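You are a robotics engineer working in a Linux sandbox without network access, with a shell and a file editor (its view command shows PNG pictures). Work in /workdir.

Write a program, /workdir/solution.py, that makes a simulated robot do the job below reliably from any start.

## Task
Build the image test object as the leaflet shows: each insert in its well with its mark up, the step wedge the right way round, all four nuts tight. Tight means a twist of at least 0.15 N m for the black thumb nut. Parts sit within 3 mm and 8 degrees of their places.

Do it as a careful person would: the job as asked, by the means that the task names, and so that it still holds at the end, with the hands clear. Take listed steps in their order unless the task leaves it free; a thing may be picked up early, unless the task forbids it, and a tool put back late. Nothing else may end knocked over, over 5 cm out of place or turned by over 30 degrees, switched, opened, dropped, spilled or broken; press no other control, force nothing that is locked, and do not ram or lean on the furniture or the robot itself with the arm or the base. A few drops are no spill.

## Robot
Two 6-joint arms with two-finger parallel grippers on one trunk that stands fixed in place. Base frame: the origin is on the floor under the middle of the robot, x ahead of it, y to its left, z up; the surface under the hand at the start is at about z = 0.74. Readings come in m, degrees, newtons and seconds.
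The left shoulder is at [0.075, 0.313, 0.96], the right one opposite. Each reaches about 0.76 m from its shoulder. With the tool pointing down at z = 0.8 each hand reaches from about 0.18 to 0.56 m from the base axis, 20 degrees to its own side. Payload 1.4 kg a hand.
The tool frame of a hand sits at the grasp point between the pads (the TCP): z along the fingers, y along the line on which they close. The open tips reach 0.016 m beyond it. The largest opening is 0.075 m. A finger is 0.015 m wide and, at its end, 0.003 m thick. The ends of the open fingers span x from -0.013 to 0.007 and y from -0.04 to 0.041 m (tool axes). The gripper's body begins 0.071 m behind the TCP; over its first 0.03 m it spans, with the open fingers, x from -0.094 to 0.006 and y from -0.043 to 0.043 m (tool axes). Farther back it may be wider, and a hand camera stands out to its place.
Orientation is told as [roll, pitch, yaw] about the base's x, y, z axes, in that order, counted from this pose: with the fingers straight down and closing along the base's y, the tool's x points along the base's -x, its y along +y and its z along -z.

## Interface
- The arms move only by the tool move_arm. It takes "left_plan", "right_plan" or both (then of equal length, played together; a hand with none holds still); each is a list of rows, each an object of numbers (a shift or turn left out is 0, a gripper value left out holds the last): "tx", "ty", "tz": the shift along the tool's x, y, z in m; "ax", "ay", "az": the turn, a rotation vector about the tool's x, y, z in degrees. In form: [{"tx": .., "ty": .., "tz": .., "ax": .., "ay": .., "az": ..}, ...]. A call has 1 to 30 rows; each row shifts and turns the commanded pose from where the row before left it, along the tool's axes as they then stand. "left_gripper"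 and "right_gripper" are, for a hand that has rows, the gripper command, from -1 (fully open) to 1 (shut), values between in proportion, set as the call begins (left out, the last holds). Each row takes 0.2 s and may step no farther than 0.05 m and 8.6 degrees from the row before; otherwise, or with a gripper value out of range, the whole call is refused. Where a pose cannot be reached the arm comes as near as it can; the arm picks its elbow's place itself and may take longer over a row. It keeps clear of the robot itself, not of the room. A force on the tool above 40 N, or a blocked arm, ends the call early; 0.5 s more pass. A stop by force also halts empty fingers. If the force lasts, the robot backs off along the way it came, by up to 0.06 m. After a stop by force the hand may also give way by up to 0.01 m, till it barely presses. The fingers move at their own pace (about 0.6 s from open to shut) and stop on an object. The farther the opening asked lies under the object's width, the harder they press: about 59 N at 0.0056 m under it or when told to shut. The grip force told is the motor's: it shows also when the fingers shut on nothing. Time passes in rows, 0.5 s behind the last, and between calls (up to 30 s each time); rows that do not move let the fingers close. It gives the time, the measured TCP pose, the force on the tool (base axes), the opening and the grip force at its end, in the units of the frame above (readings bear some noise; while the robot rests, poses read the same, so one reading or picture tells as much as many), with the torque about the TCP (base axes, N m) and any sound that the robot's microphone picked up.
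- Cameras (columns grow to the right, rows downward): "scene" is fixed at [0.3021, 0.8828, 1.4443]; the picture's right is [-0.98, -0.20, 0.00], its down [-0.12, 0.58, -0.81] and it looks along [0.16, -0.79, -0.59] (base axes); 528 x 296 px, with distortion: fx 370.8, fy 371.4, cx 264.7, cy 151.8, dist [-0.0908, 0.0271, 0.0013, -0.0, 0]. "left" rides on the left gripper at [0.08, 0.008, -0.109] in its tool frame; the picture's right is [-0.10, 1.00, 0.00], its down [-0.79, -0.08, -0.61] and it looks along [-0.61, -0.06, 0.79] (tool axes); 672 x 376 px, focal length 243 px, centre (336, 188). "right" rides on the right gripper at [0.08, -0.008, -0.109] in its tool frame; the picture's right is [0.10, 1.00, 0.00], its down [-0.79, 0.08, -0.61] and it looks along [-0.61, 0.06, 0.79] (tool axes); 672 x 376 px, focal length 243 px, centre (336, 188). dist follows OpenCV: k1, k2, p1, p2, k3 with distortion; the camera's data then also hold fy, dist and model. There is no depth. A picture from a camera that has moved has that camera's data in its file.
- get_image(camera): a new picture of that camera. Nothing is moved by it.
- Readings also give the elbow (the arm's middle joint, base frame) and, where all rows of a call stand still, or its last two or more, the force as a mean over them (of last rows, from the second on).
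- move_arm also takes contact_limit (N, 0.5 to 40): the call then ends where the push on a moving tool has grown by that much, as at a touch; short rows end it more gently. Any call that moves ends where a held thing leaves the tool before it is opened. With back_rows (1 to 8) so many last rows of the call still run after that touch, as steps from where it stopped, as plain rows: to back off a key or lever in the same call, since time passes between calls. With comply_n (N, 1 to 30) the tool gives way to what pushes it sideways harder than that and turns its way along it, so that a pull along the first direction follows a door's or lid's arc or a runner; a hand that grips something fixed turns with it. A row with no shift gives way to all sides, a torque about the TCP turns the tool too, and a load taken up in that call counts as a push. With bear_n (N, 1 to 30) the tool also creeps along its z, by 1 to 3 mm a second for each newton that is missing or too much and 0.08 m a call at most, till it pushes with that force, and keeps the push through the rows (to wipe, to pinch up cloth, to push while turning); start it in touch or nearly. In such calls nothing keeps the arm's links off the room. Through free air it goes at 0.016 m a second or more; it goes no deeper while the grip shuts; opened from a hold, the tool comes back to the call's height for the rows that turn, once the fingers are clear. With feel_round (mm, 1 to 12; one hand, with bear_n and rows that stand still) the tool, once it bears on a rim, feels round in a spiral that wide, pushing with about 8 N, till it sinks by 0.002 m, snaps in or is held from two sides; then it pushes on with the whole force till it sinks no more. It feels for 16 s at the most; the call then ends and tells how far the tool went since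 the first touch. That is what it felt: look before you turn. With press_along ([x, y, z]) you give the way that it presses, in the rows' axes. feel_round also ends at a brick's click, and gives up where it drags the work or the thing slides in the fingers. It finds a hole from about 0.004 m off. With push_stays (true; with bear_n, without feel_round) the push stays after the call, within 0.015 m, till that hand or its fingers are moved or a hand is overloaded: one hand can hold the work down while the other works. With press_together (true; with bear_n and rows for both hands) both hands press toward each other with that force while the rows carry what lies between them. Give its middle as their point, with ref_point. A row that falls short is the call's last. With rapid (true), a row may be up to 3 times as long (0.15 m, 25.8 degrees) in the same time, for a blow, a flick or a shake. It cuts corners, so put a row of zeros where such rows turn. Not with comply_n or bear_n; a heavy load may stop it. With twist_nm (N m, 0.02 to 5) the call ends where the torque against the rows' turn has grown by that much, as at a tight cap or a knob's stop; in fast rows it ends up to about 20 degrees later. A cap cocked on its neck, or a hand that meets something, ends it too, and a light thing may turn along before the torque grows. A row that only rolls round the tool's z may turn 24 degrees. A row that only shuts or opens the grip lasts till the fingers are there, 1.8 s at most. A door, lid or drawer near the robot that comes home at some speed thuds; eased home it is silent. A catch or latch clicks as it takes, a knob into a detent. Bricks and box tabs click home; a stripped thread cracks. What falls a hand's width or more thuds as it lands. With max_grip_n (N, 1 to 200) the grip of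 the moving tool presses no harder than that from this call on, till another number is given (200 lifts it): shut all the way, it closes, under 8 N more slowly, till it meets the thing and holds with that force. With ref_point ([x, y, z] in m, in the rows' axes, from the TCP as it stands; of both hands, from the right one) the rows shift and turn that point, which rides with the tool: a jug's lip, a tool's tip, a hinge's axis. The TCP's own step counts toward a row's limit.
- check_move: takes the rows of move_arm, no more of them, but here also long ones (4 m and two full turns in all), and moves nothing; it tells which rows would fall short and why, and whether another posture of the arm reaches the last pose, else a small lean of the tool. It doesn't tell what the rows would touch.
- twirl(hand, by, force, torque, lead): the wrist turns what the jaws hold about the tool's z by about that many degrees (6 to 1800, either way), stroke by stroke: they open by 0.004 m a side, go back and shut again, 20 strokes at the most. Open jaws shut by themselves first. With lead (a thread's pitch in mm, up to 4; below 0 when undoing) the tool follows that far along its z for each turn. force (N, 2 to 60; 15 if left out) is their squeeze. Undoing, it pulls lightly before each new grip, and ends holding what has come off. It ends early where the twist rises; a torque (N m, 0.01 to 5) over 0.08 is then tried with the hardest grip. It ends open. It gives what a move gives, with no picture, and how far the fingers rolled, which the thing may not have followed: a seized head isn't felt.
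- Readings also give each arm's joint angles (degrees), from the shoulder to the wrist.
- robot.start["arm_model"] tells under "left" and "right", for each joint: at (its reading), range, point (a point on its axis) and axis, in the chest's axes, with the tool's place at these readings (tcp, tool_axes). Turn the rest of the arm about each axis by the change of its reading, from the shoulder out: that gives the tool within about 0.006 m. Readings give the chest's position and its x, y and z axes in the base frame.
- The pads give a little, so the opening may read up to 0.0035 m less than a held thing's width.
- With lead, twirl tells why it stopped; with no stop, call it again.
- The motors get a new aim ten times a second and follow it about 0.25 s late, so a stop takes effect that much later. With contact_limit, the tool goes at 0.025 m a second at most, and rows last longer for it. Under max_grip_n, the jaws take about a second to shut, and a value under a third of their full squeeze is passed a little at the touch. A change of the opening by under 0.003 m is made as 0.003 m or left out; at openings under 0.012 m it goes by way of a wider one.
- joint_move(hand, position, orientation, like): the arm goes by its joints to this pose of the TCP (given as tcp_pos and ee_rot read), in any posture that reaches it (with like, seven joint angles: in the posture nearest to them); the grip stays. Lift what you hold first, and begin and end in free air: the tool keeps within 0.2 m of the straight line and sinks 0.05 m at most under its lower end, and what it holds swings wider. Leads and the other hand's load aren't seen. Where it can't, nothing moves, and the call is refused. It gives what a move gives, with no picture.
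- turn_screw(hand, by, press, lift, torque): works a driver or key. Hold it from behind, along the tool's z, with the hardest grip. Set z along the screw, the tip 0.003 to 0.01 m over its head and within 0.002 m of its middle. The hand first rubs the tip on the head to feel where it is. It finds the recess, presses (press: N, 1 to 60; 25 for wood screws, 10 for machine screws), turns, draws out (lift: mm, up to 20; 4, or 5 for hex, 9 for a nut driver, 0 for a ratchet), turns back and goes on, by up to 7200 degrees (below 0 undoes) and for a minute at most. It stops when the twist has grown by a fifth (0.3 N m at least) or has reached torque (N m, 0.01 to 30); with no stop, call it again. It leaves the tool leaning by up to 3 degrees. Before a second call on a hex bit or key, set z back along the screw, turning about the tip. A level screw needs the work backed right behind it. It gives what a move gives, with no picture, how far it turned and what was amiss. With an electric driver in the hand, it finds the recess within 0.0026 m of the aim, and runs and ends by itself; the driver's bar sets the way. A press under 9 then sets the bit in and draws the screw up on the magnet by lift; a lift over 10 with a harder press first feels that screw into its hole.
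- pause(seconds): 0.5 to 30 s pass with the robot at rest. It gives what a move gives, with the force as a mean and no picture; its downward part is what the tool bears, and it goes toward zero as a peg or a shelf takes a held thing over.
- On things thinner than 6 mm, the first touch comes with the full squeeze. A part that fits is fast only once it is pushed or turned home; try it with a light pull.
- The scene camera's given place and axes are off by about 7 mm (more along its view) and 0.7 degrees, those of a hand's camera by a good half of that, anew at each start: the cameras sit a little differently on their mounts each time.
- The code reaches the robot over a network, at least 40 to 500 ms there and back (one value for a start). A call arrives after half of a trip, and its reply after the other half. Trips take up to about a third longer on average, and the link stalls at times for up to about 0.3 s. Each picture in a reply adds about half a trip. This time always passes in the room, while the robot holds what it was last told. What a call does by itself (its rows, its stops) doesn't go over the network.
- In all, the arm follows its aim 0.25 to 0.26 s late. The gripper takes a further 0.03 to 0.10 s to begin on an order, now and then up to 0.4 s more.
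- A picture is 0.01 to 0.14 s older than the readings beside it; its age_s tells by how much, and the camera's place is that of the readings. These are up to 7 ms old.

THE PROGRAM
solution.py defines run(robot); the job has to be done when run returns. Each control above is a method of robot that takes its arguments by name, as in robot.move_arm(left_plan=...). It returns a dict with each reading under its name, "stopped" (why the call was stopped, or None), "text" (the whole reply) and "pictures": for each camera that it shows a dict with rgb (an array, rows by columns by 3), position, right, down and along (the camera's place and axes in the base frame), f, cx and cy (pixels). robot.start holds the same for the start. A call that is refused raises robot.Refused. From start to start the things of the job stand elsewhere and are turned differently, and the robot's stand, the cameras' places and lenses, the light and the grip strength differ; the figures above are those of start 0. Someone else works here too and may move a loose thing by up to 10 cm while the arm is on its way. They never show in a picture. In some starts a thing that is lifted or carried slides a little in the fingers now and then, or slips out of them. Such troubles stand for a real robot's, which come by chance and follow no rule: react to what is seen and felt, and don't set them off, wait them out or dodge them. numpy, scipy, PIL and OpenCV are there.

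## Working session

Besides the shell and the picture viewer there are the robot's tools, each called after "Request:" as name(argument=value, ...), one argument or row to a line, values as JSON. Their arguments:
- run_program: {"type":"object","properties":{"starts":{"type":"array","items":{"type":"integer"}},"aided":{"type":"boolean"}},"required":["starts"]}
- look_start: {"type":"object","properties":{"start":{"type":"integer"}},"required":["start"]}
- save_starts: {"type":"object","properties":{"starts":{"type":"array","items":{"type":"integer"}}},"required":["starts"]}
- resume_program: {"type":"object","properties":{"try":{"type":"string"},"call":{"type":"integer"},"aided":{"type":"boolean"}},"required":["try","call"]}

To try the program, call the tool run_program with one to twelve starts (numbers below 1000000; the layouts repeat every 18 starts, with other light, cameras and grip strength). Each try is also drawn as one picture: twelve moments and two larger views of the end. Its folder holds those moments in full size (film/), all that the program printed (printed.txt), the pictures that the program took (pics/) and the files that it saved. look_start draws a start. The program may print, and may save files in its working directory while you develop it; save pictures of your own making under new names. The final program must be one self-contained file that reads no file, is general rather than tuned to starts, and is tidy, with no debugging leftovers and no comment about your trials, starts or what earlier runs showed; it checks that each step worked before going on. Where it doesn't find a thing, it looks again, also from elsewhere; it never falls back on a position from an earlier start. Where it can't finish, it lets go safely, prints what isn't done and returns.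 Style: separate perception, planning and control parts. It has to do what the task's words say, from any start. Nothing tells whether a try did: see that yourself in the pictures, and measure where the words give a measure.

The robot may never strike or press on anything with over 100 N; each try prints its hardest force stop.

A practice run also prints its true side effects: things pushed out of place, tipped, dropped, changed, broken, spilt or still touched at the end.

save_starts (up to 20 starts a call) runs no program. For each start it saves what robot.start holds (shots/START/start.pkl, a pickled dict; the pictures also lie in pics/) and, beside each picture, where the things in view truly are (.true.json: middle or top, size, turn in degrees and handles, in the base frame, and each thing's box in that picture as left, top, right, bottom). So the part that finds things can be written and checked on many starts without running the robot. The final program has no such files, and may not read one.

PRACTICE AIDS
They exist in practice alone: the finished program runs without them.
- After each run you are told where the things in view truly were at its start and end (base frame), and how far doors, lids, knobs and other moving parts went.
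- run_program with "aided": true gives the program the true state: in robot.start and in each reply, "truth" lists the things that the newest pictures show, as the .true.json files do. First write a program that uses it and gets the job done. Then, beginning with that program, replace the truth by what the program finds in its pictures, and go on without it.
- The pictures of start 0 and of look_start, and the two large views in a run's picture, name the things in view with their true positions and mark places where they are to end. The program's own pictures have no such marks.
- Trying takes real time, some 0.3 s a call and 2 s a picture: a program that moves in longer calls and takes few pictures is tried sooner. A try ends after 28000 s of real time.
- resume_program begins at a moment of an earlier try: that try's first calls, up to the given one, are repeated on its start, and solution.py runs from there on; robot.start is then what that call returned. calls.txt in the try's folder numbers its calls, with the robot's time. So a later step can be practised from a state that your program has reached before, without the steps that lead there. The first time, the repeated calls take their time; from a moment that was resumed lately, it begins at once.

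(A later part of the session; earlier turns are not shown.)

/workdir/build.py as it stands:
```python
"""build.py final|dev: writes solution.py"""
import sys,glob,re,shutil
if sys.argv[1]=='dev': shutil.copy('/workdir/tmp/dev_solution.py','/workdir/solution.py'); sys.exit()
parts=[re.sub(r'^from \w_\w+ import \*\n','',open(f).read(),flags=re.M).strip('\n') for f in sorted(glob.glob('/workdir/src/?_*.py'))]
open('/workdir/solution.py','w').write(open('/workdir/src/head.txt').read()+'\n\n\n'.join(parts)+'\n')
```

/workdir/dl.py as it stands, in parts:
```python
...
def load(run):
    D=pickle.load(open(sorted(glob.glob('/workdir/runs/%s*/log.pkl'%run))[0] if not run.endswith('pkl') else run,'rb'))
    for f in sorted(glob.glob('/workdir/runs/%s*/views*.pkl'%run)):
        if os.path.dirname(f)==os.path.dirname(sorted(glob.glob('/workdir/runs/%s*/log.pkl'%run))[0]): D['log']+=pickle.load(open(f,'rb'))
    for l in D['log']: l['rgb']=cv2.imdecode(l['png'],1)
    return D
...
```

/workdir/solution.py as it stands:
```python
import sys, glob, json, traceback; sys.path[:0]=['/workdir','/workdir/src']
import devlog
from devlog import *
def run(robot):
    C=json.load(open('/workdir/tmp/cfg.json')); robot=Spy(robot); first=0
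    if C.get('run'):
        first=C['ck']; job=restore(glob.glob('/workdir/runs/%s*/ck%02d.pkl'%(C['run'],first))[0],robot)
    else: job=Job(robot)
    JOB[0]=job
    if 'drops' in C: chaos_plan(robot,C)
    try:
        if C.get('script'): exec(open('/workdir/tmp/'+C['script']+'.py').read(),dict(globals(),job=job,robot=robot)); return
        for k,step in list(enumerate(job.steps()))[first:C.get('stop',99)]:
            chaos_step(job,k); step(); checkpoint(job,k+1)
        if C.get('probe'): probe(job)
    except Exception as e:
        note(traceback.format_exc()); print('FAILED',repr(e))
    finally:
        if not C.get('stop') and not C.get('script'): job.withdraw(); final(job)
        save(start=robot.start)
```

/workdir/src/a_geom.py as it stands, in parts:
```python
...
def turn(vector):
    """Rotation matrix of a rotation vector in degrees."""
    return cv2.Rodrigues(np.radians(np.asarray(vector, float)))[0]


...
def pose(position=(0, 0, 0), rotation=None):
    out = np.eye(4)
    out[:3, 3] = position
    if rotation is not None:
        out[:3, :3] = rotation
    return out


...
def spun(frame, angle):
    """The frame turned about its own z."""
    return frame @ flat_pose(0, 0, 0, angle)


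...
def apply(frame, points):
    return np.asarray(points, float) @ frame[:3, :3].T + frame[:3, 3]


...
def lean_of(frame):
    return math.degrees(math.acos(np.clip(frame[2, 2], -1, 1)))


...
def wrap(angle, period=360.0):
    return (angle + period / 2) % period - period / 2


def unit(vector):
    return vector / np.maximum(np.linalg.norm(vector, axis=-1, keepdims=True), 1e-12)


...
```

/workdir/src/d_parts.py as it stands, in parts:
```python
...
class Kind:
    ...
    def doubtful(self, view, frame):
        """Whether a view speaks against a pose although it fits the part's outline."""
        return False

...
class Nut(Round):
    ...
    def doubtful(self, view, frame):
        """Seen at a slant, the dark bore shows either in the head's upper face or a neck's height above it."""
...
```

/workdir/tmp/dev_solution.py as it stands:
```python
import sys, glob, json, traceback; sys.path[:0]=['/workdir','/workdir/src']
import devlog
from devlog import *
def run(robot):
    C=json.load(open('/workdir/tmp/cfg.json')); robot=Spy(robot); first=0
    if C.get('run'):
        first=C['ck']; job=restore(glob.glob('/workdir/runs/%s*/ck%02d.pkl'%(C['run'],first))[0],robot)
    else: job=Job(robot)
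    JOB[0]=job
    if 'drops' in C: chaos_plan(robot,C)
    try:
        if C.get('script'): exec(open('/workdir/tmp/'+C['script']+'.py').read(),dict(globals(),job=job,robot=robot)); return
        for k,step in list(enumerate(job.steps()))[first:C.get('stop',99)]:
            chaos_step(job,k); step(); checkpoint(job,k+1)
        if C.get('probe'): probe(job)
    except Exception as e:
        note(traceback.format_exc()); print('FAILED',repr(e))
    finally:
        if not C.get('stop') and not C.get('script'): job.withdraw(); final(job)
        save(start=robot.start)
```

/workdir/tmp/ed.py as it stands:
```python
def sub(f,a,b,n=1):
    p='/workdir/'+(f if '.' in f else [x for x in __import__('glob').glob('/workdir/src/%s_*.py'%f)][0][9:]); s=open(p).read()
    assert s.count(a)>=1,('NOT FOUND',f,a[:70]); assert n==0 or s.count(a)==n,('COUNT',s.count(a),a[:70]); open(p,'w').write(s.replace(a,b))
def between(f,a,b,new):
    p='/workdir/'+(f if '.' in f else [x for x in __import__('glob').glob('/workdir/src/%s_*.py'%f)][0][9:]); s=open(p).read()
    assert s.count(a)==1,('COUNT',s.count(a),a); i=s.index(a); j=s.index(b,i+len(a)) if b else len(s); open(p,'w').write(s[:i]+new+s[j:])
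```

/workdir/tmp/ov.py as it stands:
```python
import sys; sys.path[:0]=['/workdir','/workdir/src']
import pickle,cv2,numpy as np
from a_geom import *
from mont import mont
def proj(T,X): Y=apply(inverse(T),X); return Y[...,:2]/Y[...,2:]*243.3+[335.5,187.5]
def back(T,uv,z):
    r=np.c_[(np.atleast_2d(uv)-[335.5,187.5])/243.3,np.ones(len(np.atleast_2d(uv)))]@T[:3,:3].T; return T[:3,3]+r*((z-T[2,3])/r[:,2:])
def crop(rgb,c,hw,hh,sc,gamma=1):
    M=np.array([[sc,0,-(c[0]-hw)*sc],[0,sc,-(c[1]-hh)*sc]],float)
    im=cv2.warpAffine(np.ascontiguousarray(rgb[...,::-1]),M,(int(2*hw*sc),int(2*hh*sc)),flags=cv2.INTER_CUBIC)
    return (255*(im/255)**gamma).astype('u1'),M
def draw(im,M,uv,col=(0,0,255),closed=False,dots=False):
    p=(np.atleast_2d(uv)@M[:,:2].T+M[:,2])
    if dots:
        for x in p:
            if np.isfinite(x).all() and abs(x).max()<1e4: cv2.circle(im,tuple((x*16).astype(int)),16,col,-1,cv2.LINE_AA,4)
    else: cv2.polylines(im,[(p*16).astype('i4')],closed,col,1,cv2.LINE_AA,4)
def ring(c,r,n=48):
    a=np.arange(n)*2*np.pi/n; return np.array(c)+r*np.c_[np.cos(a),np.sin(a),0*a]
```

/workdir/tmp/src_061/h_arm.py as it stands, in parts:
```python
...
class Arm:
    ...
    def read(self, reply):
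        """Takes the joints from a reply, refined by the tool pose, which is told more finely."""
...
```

```bash
cd /workdir; ./r w5 065; ./r w2 065_start8:0,1,2,3,4,5; cat tmp/w2.py
```

```text
1
from dl import *
# w2 RUN:i,i,i ... crops around the true wedge
ims=[]
for a in sys.argv[1:]:
    r,idx=a.split(':'); D=load(r); c=None
    for i,l in enumerate(D['log']):
        t=next((t for t in l['truth'] or [] if 'wedge' in t['name']),None)
        if t: c=np.array(t['centre'])
        if str(i) in idx.split(','):
            v=mkview(l); im,M=crop(l['rgb'],v.project(c),80,70,1.9); cv2.putText(im,'%s %d'%(r[9:],i),(3,12),0,.45,(255,255,0)); ims.append(im)
mont(ims,'tmp/m.png',5,1)
```

View /workdir/tmp/m.png

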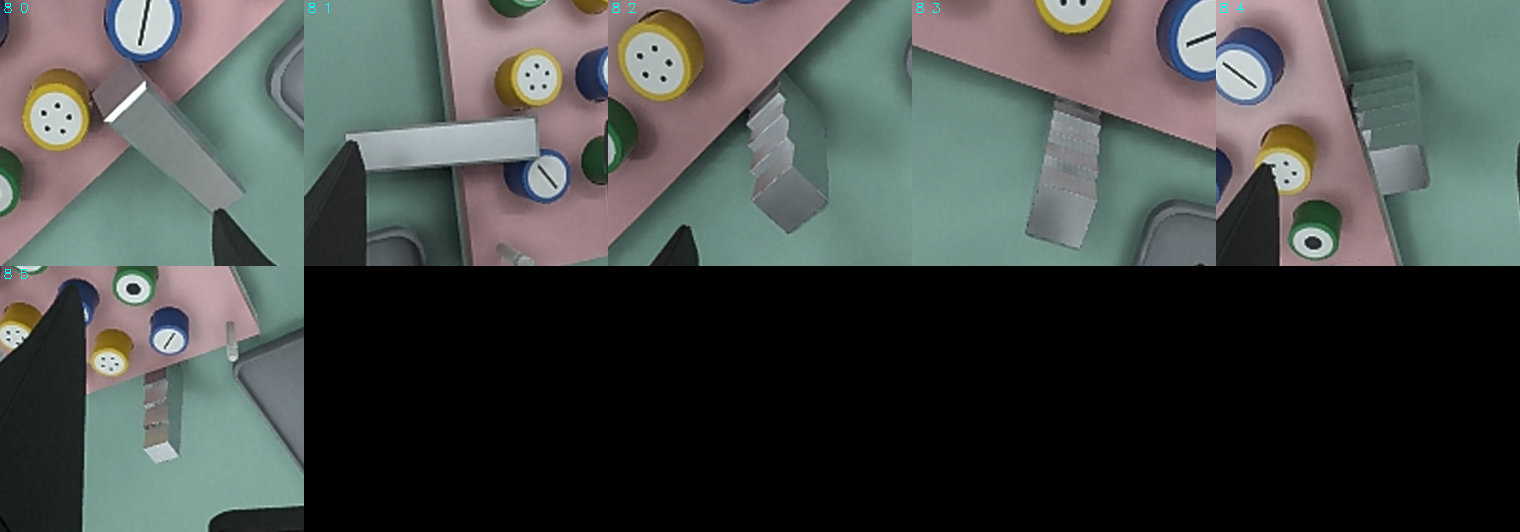

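```bash
cd /workdir; cat > tmp/e1.py <<'E'
exec(open('tmp/ed.py').read())
between('d','''        """The hand is square to its length,''','''    def doubtful(self, view, frame):
        """Seen at a grazing''','''        """The hand is square to its length, and takes it near enough to its sole to meet the low end.

        A wedge that slopes may rock on what it rests on, so it is not taken by its ends.
        """
        along = frame[:3, 1] * math.copysign(1, -frame[2, 0])
        ahead = unit(np.cross(along, UP))
        first = pose(apply(frame, -0.005 * UP), np.c_[ahead, along, np.cross(ahead, along)])
        yaws = range(0, 360, 360 // max(ways, 2 * (lean_of(frame) > 160)))
        return [spun(first, yaw) for yaw in yaws if yaw % 180 or abs(along[2]) < 0.27], 0.005

''')
E
python3 tmp/e1.py; echo '{"script":"w1","n":1,"tries":5,"seed":1,"run":"063_start8","ck":10}' > tmp/cfg.json
```

```text
(no output)
```

Request:
resume_program(
  try="063_start8",
  call=392,
  aided=true,
)

```text
start 8: the program ran to its end; ended at 972 s after 61 calls; force stops 0; side effects: none; picture: runs/066_start8/film.png
truly, at the start (base frame, m): pink insert plate middle [0.457, -0.084, 0.766], turned -162.0 degrees; blue fibre insert middle [0.547, 0.166, 0.758], turned -86.0 degrees; yellow speck insert middle [0.646, 0.239, 0.758], turned -86.0 degrees; green mass insert middle [0.604, 0.104, 0.758], turned -86.0 degrees; green mass insert middle [0.651, 0.174, 0.758], turned -86.0 degrees; blue fibre insert middle [0.594, 0.236, 0.758], turned -86.0 degrees; yellow speck insert middle [0.552, 0.1, 0.758], turned -86.0 degrees; yellow speck insert middle [0.599, 0.17, 0.758], turned -86.0 degrees; green mass insert middle [0.542, 0.232, 0.758], turned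 -86.0 degrees; blue fibre insert middle [0.655, 0.108, 0.758], turned -86.0 degrees; step wedge middle [0.446, 0.123, 0.758], turned 4.0 degrees; clear cover plate middle [0.545, -0.276, 0.753], turned 0.0 degrees; red contrast plug middle [0.304, -0.333, 0.751], turned -118.0 degrees; white spacer middle [0.49, 0.228, 0.753], turned -86.0 degrees; white spacer middle [0.495, 0.162, 0.753], turned -86.0 degrees; white spacer middle [0.5, 0.096, 0.753], turned -86.0 degrees
truly, at the end (base frame, m): pink insert plate middle [0.325, -0.02, 0.766], turned -92.0 degrees; blue fibre insert middle [0.365, 0.033, 0.764], turned -101.0 degrees; yellow speck insert middle [0.29, 0.035, 0.764], turned -164.0 degrees; green mass insert middle [0.362, -0.043, 0.764], turned -159.0 degrees; green mass insert middle [0.288, -0.003, 0.764], turned -141.0 degrees; blue fibre insert middle [0.286, -0.04, 0.764], turned -92.0 degrees; yellow speck insert middle [0.364, -0.006, 0.764], turned 51.0 degrees; yellow speck insert middle [0.325, -0.042, 0.764], turned -165.0 degrees; green mass insert middle [0.327, 0.034, 0.764], turned -105.0 degrees; blue fibre insert middle [0.325, -0.005, 0.764], turned -90.0 degrees; step wedge middle [0.463, 0.31, 0.748], turned 45.0 degrees; clear cover plate middle [0.545, -0.276, 0.753], turned 0.0 degrees; red contrast plug middle [0.304, -0.333, 0.751], turned -118.0 degrees; white spacer middle [0.49, 0.228, 0.753], turned -86.0 degrees; white spacer middle [0.495, 0.162, 0.753], turned -86.0 degrees; white spacer middle [0.5, 0.096, 0.753], turned -86.0 degrees
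```

```bash
cd /workdir; ./xw 066 | cut -c1-900; ./sl 066_start8 0 9999 | grep -E "grasp|confirm|close|X " | cut -c1-170 | head -40
```

```text
== 066_start8
[238] righting move [247] righting move [258] righting move [267] righting move [282]  
 DROP0 ([0.463, 0.31, 0.748], 45.0, 90 view 10 
[229] grasp 149 step wedge [40.1 1.8 77.] ('L', 150, array([35.2, 25.6]))
[231] confirm step wedge True d [2.9 -0.1 2.3 0.6 -5.8 0.4] err [2.5 3.6 5.2]
[233] close w15.6 26.8
[238] X righting move
[238] grasp 180 step wedge [36. 25.5 75.6] ('L', 152, array([41.6, 33.6]))
[240] confirm step wedge True d [3. -5.4 -3.3 -0. -0. 0.7] err [2.9 2.8 4.]
[242] close w73.3 28.5
[247] X righting move
[247] grasp 90 step wedge [41.8 33.6 75.2] ('L', 90, array([33.6, 41.6]))
[249] confirm step wedge True d [0.3 -1.1 -4.7 -1.5 2.4 -11.1] err [5.7 3.8 -0.9]
[249] grasp 92 step wedge [41.9 33.5 74.7] ('L', 92, array([33.6, 41.6]))
[251] confirm step wedge True d [0.1 0.9 -0.2 0. -0.1 -0.1] err [5.8 4.7 -1.1]
[253] close w71.8 27.7
[258] X righting move
[258] grasp 90 step wedge [33.5 41.6 74.9] ('L', 62, array([35.2, 46.4]))
[260] confirm step wedge True d [-1.8 -0.1 0.4 -0.3 -0. 0.8] err [3.8 3.8 1.]
[262] close w71.5 28.8
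[267] X righting move
[267] grasp 0 step wedge [35.6 46.7 75.7] ('L', 0, False)
[269] confirm step wedge True d [-7.9 -2.6 -2.9 0.1 0. 0.4] err [6.1 5.4 0.1]
[271] close w15.6 29.8
[274] close w0.0 0.0
[282] X DROP 0 [44.1 21.3 84.1] ([0.463, 0.31, 0.748], 45.0, 90, [0.74, 0.756]) view 10
```

```bash
cd /workdir; grep -n "def chaos_plan" -A28 devlog.py | cut -c1-220; cat ev; cp -r src tmp/src_066
```

```text
144:def chaos_plan(robot,C):
145-    rng=CH['rng']=np.random.default_rng(int(robot.start['pictures']['scene']['rgb'].sum())+C.get('seed',0))
146-    CH['drops']={int(rng.choice(g)) for g in C['drops']}
147-    CH['move']=int(rng.choice(C['moves'])) if C.get('moves') else None
148-    note('CHAOS plan',CH['drops'],CH['move'])
149-_play=Arm.play
150-def chaos_play(s,path,*a,**k):
151-    if s.held and CH['step'] in CH['drops'] and len(path)>7 and tag(1,1)=='travel':
152-        CH['drops'].discard(CH['step']); cut=int(CH['rng'].integers(2,len(path)-2)); name=s.held.kind.name
153-        rows=s.rows(s.commands(path[:cut+2],0.,False)[0],1); s.send(rows[:cut],None); held,s.held=s.held,None
154-        s.send(rows[cut:],s.width+0.006); note('CHAOS drop',name,s.tool[:3,3]*100); s.close(); s.held=held
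155-        raise Setback('chaos drop')
156-    return _play(s,path,*a,**k)
157-Arm.play=chaos_play
158-def chaos_step(job,k):
159-    CH['step']=k; b=job.bench; rng=CH['rng']
160-    if k!=CH['move']: return
161-    p0=b.plate; start=np.r_[p0[:2,3],yaw_of(p0)]
162-    for _ in range(60):
163-        goal=start+np.r_[(rng.uniform(.05,.1)*heading(rng.uniform(0,360)))[:2],rng.uniform(-20,20)]
164-        pl=[start+(goal-start)*s for s in eased(9)]
165-        if goal[0]<.255 or b.room(carried(np.array(pl),PLATE_RIM)).min()<.008: continue
166-        c=choose_haul(b,job.arms,pl)
167-        if c and len(c[3])>=len(pl)-3: break
168-    else: return
169-    arm=job.use(job.arms[c[0]]); job.haul(arm,*c[1:]); note('CHAOS moved',difference(b.plate,p0)*MM,c[1].name); b.plate=p0
#!/bin/sh
# ev RUN_startN from [width]: events only
awk -F'[[ ]' -v a=${2:-0} '$2>=a' /workdir/runs/$1/dev.txt | grep -E "CHAOS|PRINT|STOPPED|SOUND|grasp [1-9][0-9]|THREADED F" | grep -v "torque grew\|chaos drop" | sed 's/  */ /g; s/\[ /[/g; s/ \]/]/g; s/ insert//; s/ [0-9]*s\]/]/; s/PRINT Trying again://; s/array//; s/ ,/,/g' | awk '{k=$0; sub(/^[^]]*]/,"",k); if(k!=p && k!=q)print; q=p; p=k}' | cut -c1-${3:-110}
```

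```bash
cd /workdir; echo '{"seed":7,"drops":[[2,5,8],[10],[11,12,13,14],[16,17,18,19],[20]]}' > tmp/cfg.json; python3 build.py dev
```

```text
(no output)
```

Request:
run_program(
  starts=[2,7,11,16],
  aided=true,
)

```text
start 2: the program ran to its end; ended at 2339 s after 1025 calls; force stops 0; side effects: none; picture: runs/067_start2/film.png
truly, at the start (base frame, m): pink insert plate middle [0.537, 0.061, 0.766], turned -179.0 degrees; blue fibre insert middle [0.545, 0.29, 0.758], turned -90.0 degrees; yellow speck insert middle [0.649, 0.356, 0.758], turned -90.0 degrees; green mass insert middle [0.597, 0.224, 0.758], turned -90.0 degrees; green mass insert middle [0.649, 0.29, 0.758], turned -90.0 degrees; blue fibre insert middle [0.597, 0.356, 0.758], turned -90.0 degrees; yellow speck insert middle [0.545, 0.224, 0.758], turned -90.0 degrees; yellow speck insert middle [0.597, 0.29, 0.758], turned -90.0 degrees; green mass insert middle [0.545, 0.356, 0.758], turned -90.0 degrees; blue fibre insert middle [0.649, 0.224, 0.758], turned -90.0 degrees; step wedge middle [0.441, 0.254, 0.758], turned 0.0 degrees; clear cover plate middle [0.529, -0.175, 0.753], turned 5.0 degrees; red contrast plug middle [0.436, -0.292, 0.755], turned -85.0 degrees; white spacer middle [0.493, 0.224, 0.753], turned -90.0 degrees; black thumb nut middle [0.643, -0.273, 0.751], turned -85.0 degrees; black thumb nut middle [0.591, -0.277, 0.751], turned -85.0 degrees
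truly, at the end (base frame, m): pink insert plate middle [0.356, 0.001, 0.766], turned 101.0 degrees; blue fibre insert middle [0.328, -0.059, 0.764], turned 100.0 degrees; yellow speck insert middle [0.403, -0.044, 0.764], turned -115.0 degrees; green mass insert middle [0.314, 0.016, 0.764], turned -170.0 degrees; green mass insert middle [0.396, -0.007, 0.764], turned -167.0 degrees; blue fibre insert middle [0.388, 0.03, 0.764], turned -78.0 degrees; yellow speck insert middle [0.321, -0.021, 0.764], turned 172.0 degrees; yellow speck insert middle [0.351, 0.023, 0.764], turned 172.0 degrees; green mass insert middle [0.365, -0.051, 0.764], turned -7.0 degrees; blue fibre insert middle [0.359, -0.014, 0.764], turned -81.0 degrees; step wedge middle [0.345, 0.059, 0.764], turned 101.0 degrees; clear cover plate middle [0.355, 0.0, 0.788], turned 101.0 degrees; red contrast plug middle [0.64, 0.013, 0.752], turned -170.0 degrees; white spacer middle [0.287, 0.075, 0.77], turned -133.0 degrees; white spacer middle [0.425, -0.073, 0.77], turned -133.0 degrees; black thumb nut middle [0.425, -0.073, 0.791], turned 45.0 degrees
FAILED Setback('the red plug could not be put in')

start 7: the program ran to its end; ended at 1526 s after 726 calls; force stops 0; side effects: none; picture: runs/067_start7/film.png
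truly, at the start (base frame, m): pink insert plate middle [0.478, -0.064, 0.766], turned -81.0 degrees; blue fibre insert middle [0.545, 0.19, 0.758], turned -90.0 degrees; yellow speck insert middle [0.649, 0.256, 0.758], turned -90.0 degrees; green mass insert middle [0.597, 0.124, 0.758], turned -90.0 degrees; green mass insert middle [0.649, 0.19, 0.758], turned -90.0 degrees; blue fibre insert middle [0.597, 0.256, 0.758], turned -90.0 degrees; yellow speck insert middle [0.545, 0.124, 0.758], turned -90.0 degrees; yellow speck insert middle [0.597, 0.19, 0.758], turned -90.0 degrees; green mass insert middle [0.545, 0.256, 0.758], turned -90.0 degrees; blue fibre insert middle [0.649, 0.124, 0.758], turned -90.0 degrees; step wedge middle [0.441, 0.154, 0.758], turned 0.0 degrees; clear cover plate middle [0.545, -0.276, 0.753], turned 0.0 degrees; red contrast plug middle [0.319, -0.384, 0.751], turned 58.0 degrees; white spacer middle [0.493, 0.256, 0.753], turned -90.0 degrees; white spacer middle [0.493, 0.19, 0.753], turned -90.0 degrees; white spacer middle [0.493, 0.124, 0.753], turned -90.0 degrees
truly, at the end (base frame, m): pink insert plate middle [0.347, 0.001, 0.766], turned -81.0 degrees; blue fibre insert middle [0.376, 0.06, 0.764], turned -80.0 degrees; yellow speck insert middle [0.301, 0.048, 0.764], turned -150.0 degrees; green mass insert middle [0.388, -0.014, 0.764], turned -153.0 degrees; green mass insert middle [0.307, 0.01, 0.764], turned -135.0 degrees; blue fibre insert middle [0.313, -0.027, 0.764], turned 99.0 degrees; yellow speck insert middle [0.382, 0.022, 0.764], turned -3.0 degrees; green mass insert middle [0.338, 0.054, 0.764], turned -57.0 degrees; blue fibre insert middle [0.345, 0.016, 0.764], turned -74.0 degrees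; step wedge middle [0.356, -0.058, 0.764], turned -81.0 degrees; clear cover plate middle [0.346, 0.0, 0.788], turned 99.0 degrees; red contrast plug middle [0.347, 0.0, 0.795], turned 68.0 degrees; white spacer middle [0.307, -0.092, 0.77], turned -116.0 degrees; white spacer middle [0.28, 0.077, 0.77], turned -126.0 degrees; white spacer middle [0.414, -0.076, 0.77], turned -112.0 degrees; black thumb nut middle [0.28, 0.077, 0.791], turned 68.0 degrees

start 11: the program ran to its end; ended at 1352 s after 657 calls; force stops 0; side effects: none; picture: runs/067_start11/film.png
truly, at the start (base frame, m): pink insert plate middle [0.472, 0.034, 0.766], turned -105.0 degrees; blue fibre insert middle [0.545, 0.29, 0.758], turned -90.0 degrees; yellow speck insert middle [0.649, 0.356, 0.758], turned -90.0 degrees; green mass insert middle [0.597, 0.224, 0.758], turned -90.0 degrees; green mass insert middle [0.649, 0.29, 0.758], turned -90.0 degrees; blue fibre insert middle [0.597, 0.356, 0.758], turned -90.0 degrees; yellow speck insert middle [0.545, 0.224, 0.758], turned -90.0 degrees; yellow speck insert middle [0.597, 0.29, 0.758], turned -90.0 degrees; green mass insert middle [0.545, 0.356, 0.758], turned -90.0 degrees; blue fibre insert middle [0.649, 0.224, 0.758], turned -90.0 degrees; step wedge middle [0.441, 0.254, 0.758], turned 0.0 degrees; clear cover plate middle [0.545, -0.176, 0.753], turned 0.0 degrees; red contrast plug middle [0.345, -0.203, 0.751], turned 143.0 degrees; white spacer middle [0.493, 0.356, 0.753], turned -90.0 degrees; white spacer middle [0.493, 0.29, 0.753], turned -90.0 degrees; white spacer middle [0.493, 0.224, 0.753], turned -90.0 degrees
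truly, at the end (base frame, m): pink insert plate middle [0.345, -0.008, 0.766], turned -76.0 degrees; blue fibre insert middle [0.369, 0.054, 0.764], turned -73.0 degrees; yellow speck insert middle [0.295, 0.035, 0.764], turned -148.0 degrees; green mass insert middle [0.388, -0.02, 0.764], turned -130.0 degrees; green mass insert middle [0.304, -0.002, 0.764], turned -164.0 degrees; blue fibre insert middle [0.314, -0.039, 0.764], turned 111.0 degrees; yellow speck insert middle [0.378, 0.017, 0.764], turned 144.0 degrees; yellow speck insert middle [0.35, -0.03, 0.764], turned -150.0 degrees; green mass insert middle [0.332, 0.044, 0.764], turned -72.0 degrees; blue fibre insert middle [0.342, 0.007, 0.764], turned -80.0 degrees; step wedge middle [0.359, -0.065, 0.764], turned -76.0 degrees; clear cover plate middle [0.346, -0.008, 0.788], turned 104.0 degrees; red contrast plug middle [0.346, -0.009, 0.795], turned -172.0 degrees; white spacer middle [0.313, -0.104, 0.77], turned 156.0 degrees; white spacer middle [0.418, -0.079, 0.77], turned -41.0 degrees; white spacer middle [0.272, 0.063, 0.77], turned -134.0 degrees

start 16: the program ran to its end; ended at 1428 s after 676 calls; force stops 0; side effects: none; picture: runs/067_start16/film.png
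truly, at the start (base frame, m): pink insert plate middle [0.508, 0.04, 0.766], turned -106.0 degrees; blue fibre insert middle [0.549, 0.284, 0.758], turned -89.0 degrees; yellow speck insert middle [0.652, 0.351, 0.758], turned -89.0 degrees; green mass insert middle [0.602, 0.218, 0.758], turned -89.0 degrees; green mass insert middle [0.653, 0.285, 0.758], turned -89.0 degrees; blue fibre insert middle [0.6, 0.35, 0.758], turned -89.0 degrees; yellow speck insert middle [0.55, 0.218, 0.758], turned -89.0 degrees; yellow speck insert middle [0.601, 0.284, 0.758], turned -89.0 degrees; green mass insert middle [0.548, 0.35, 0.758], turned -89.0 degrees; blue fibre insert middle [0.654, 0.219, 0.758], turned -89.0 degrees; step wedge middle [0.445, 0.246, 0.758], turned 1.0 degrees; clear cover plate middle [0.545, -0.176, 0.753], turned 0.0 degrees; red contrast plug middle [0.33, -0.315, 0.751], turned 53.0 degrees; white spacer middle [0.496, 0.349, 0.753], turned -89.0 degrees; white spacer middle [0.497, 0.283, 0.753], turned -89.0 degrees; white spacer middle [0.498, 0.217, 0.753], turned -89.0 degrees
truly, at the end (base frame, m): pink insert plate middle [0.355, -0.006, 0.766], turned -76.0 degrees; blue fibre insert middle [0.378, 0.056, 0.764], turned -74.0 degrees; yellow speck insert middle [0.305, 0.038, 0.764], turned -145.0 degrees; green mass insert middle [0.397, -0.019, 0.764], turned -128.0 degrees; green mass insert middle [0.313, 0.0, 0.764], turned -166.0 degrees; yellow speck insert middle [0.388, 0.018, 0.764], turned -3.0 degrees; yellow speck insert middle [0.359, -0.028, 0.764], turned 71.0 degrees; green mass insert middle [0.342, 0.046, 0.764], turned -161.0 degrees; blue fibre insert middle [0.35, 0.009, 0.764], turned -75.0 degrees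; step wedge middle [0.369, -0.063, 0.764], turned -76.0 degrees; clear cover plate middle [0.354, -0.007, 0.788], turned -76.0 degrees; red contrast plug middle [0.354, -0.007, 0.795], turned 43.0 degrees; white spacer middle [0.322, -0.102, 0.77], turned 141.0 degrees; white spacer middle [0.427, -0.077, 0.77], turned 143.0 degrees; white spacer middle [0.281, 0.065, 0.77], turned -125.0 degrees; white spacer middle [0.387, 0.09, 0.77], turned -111.0 degrees
```

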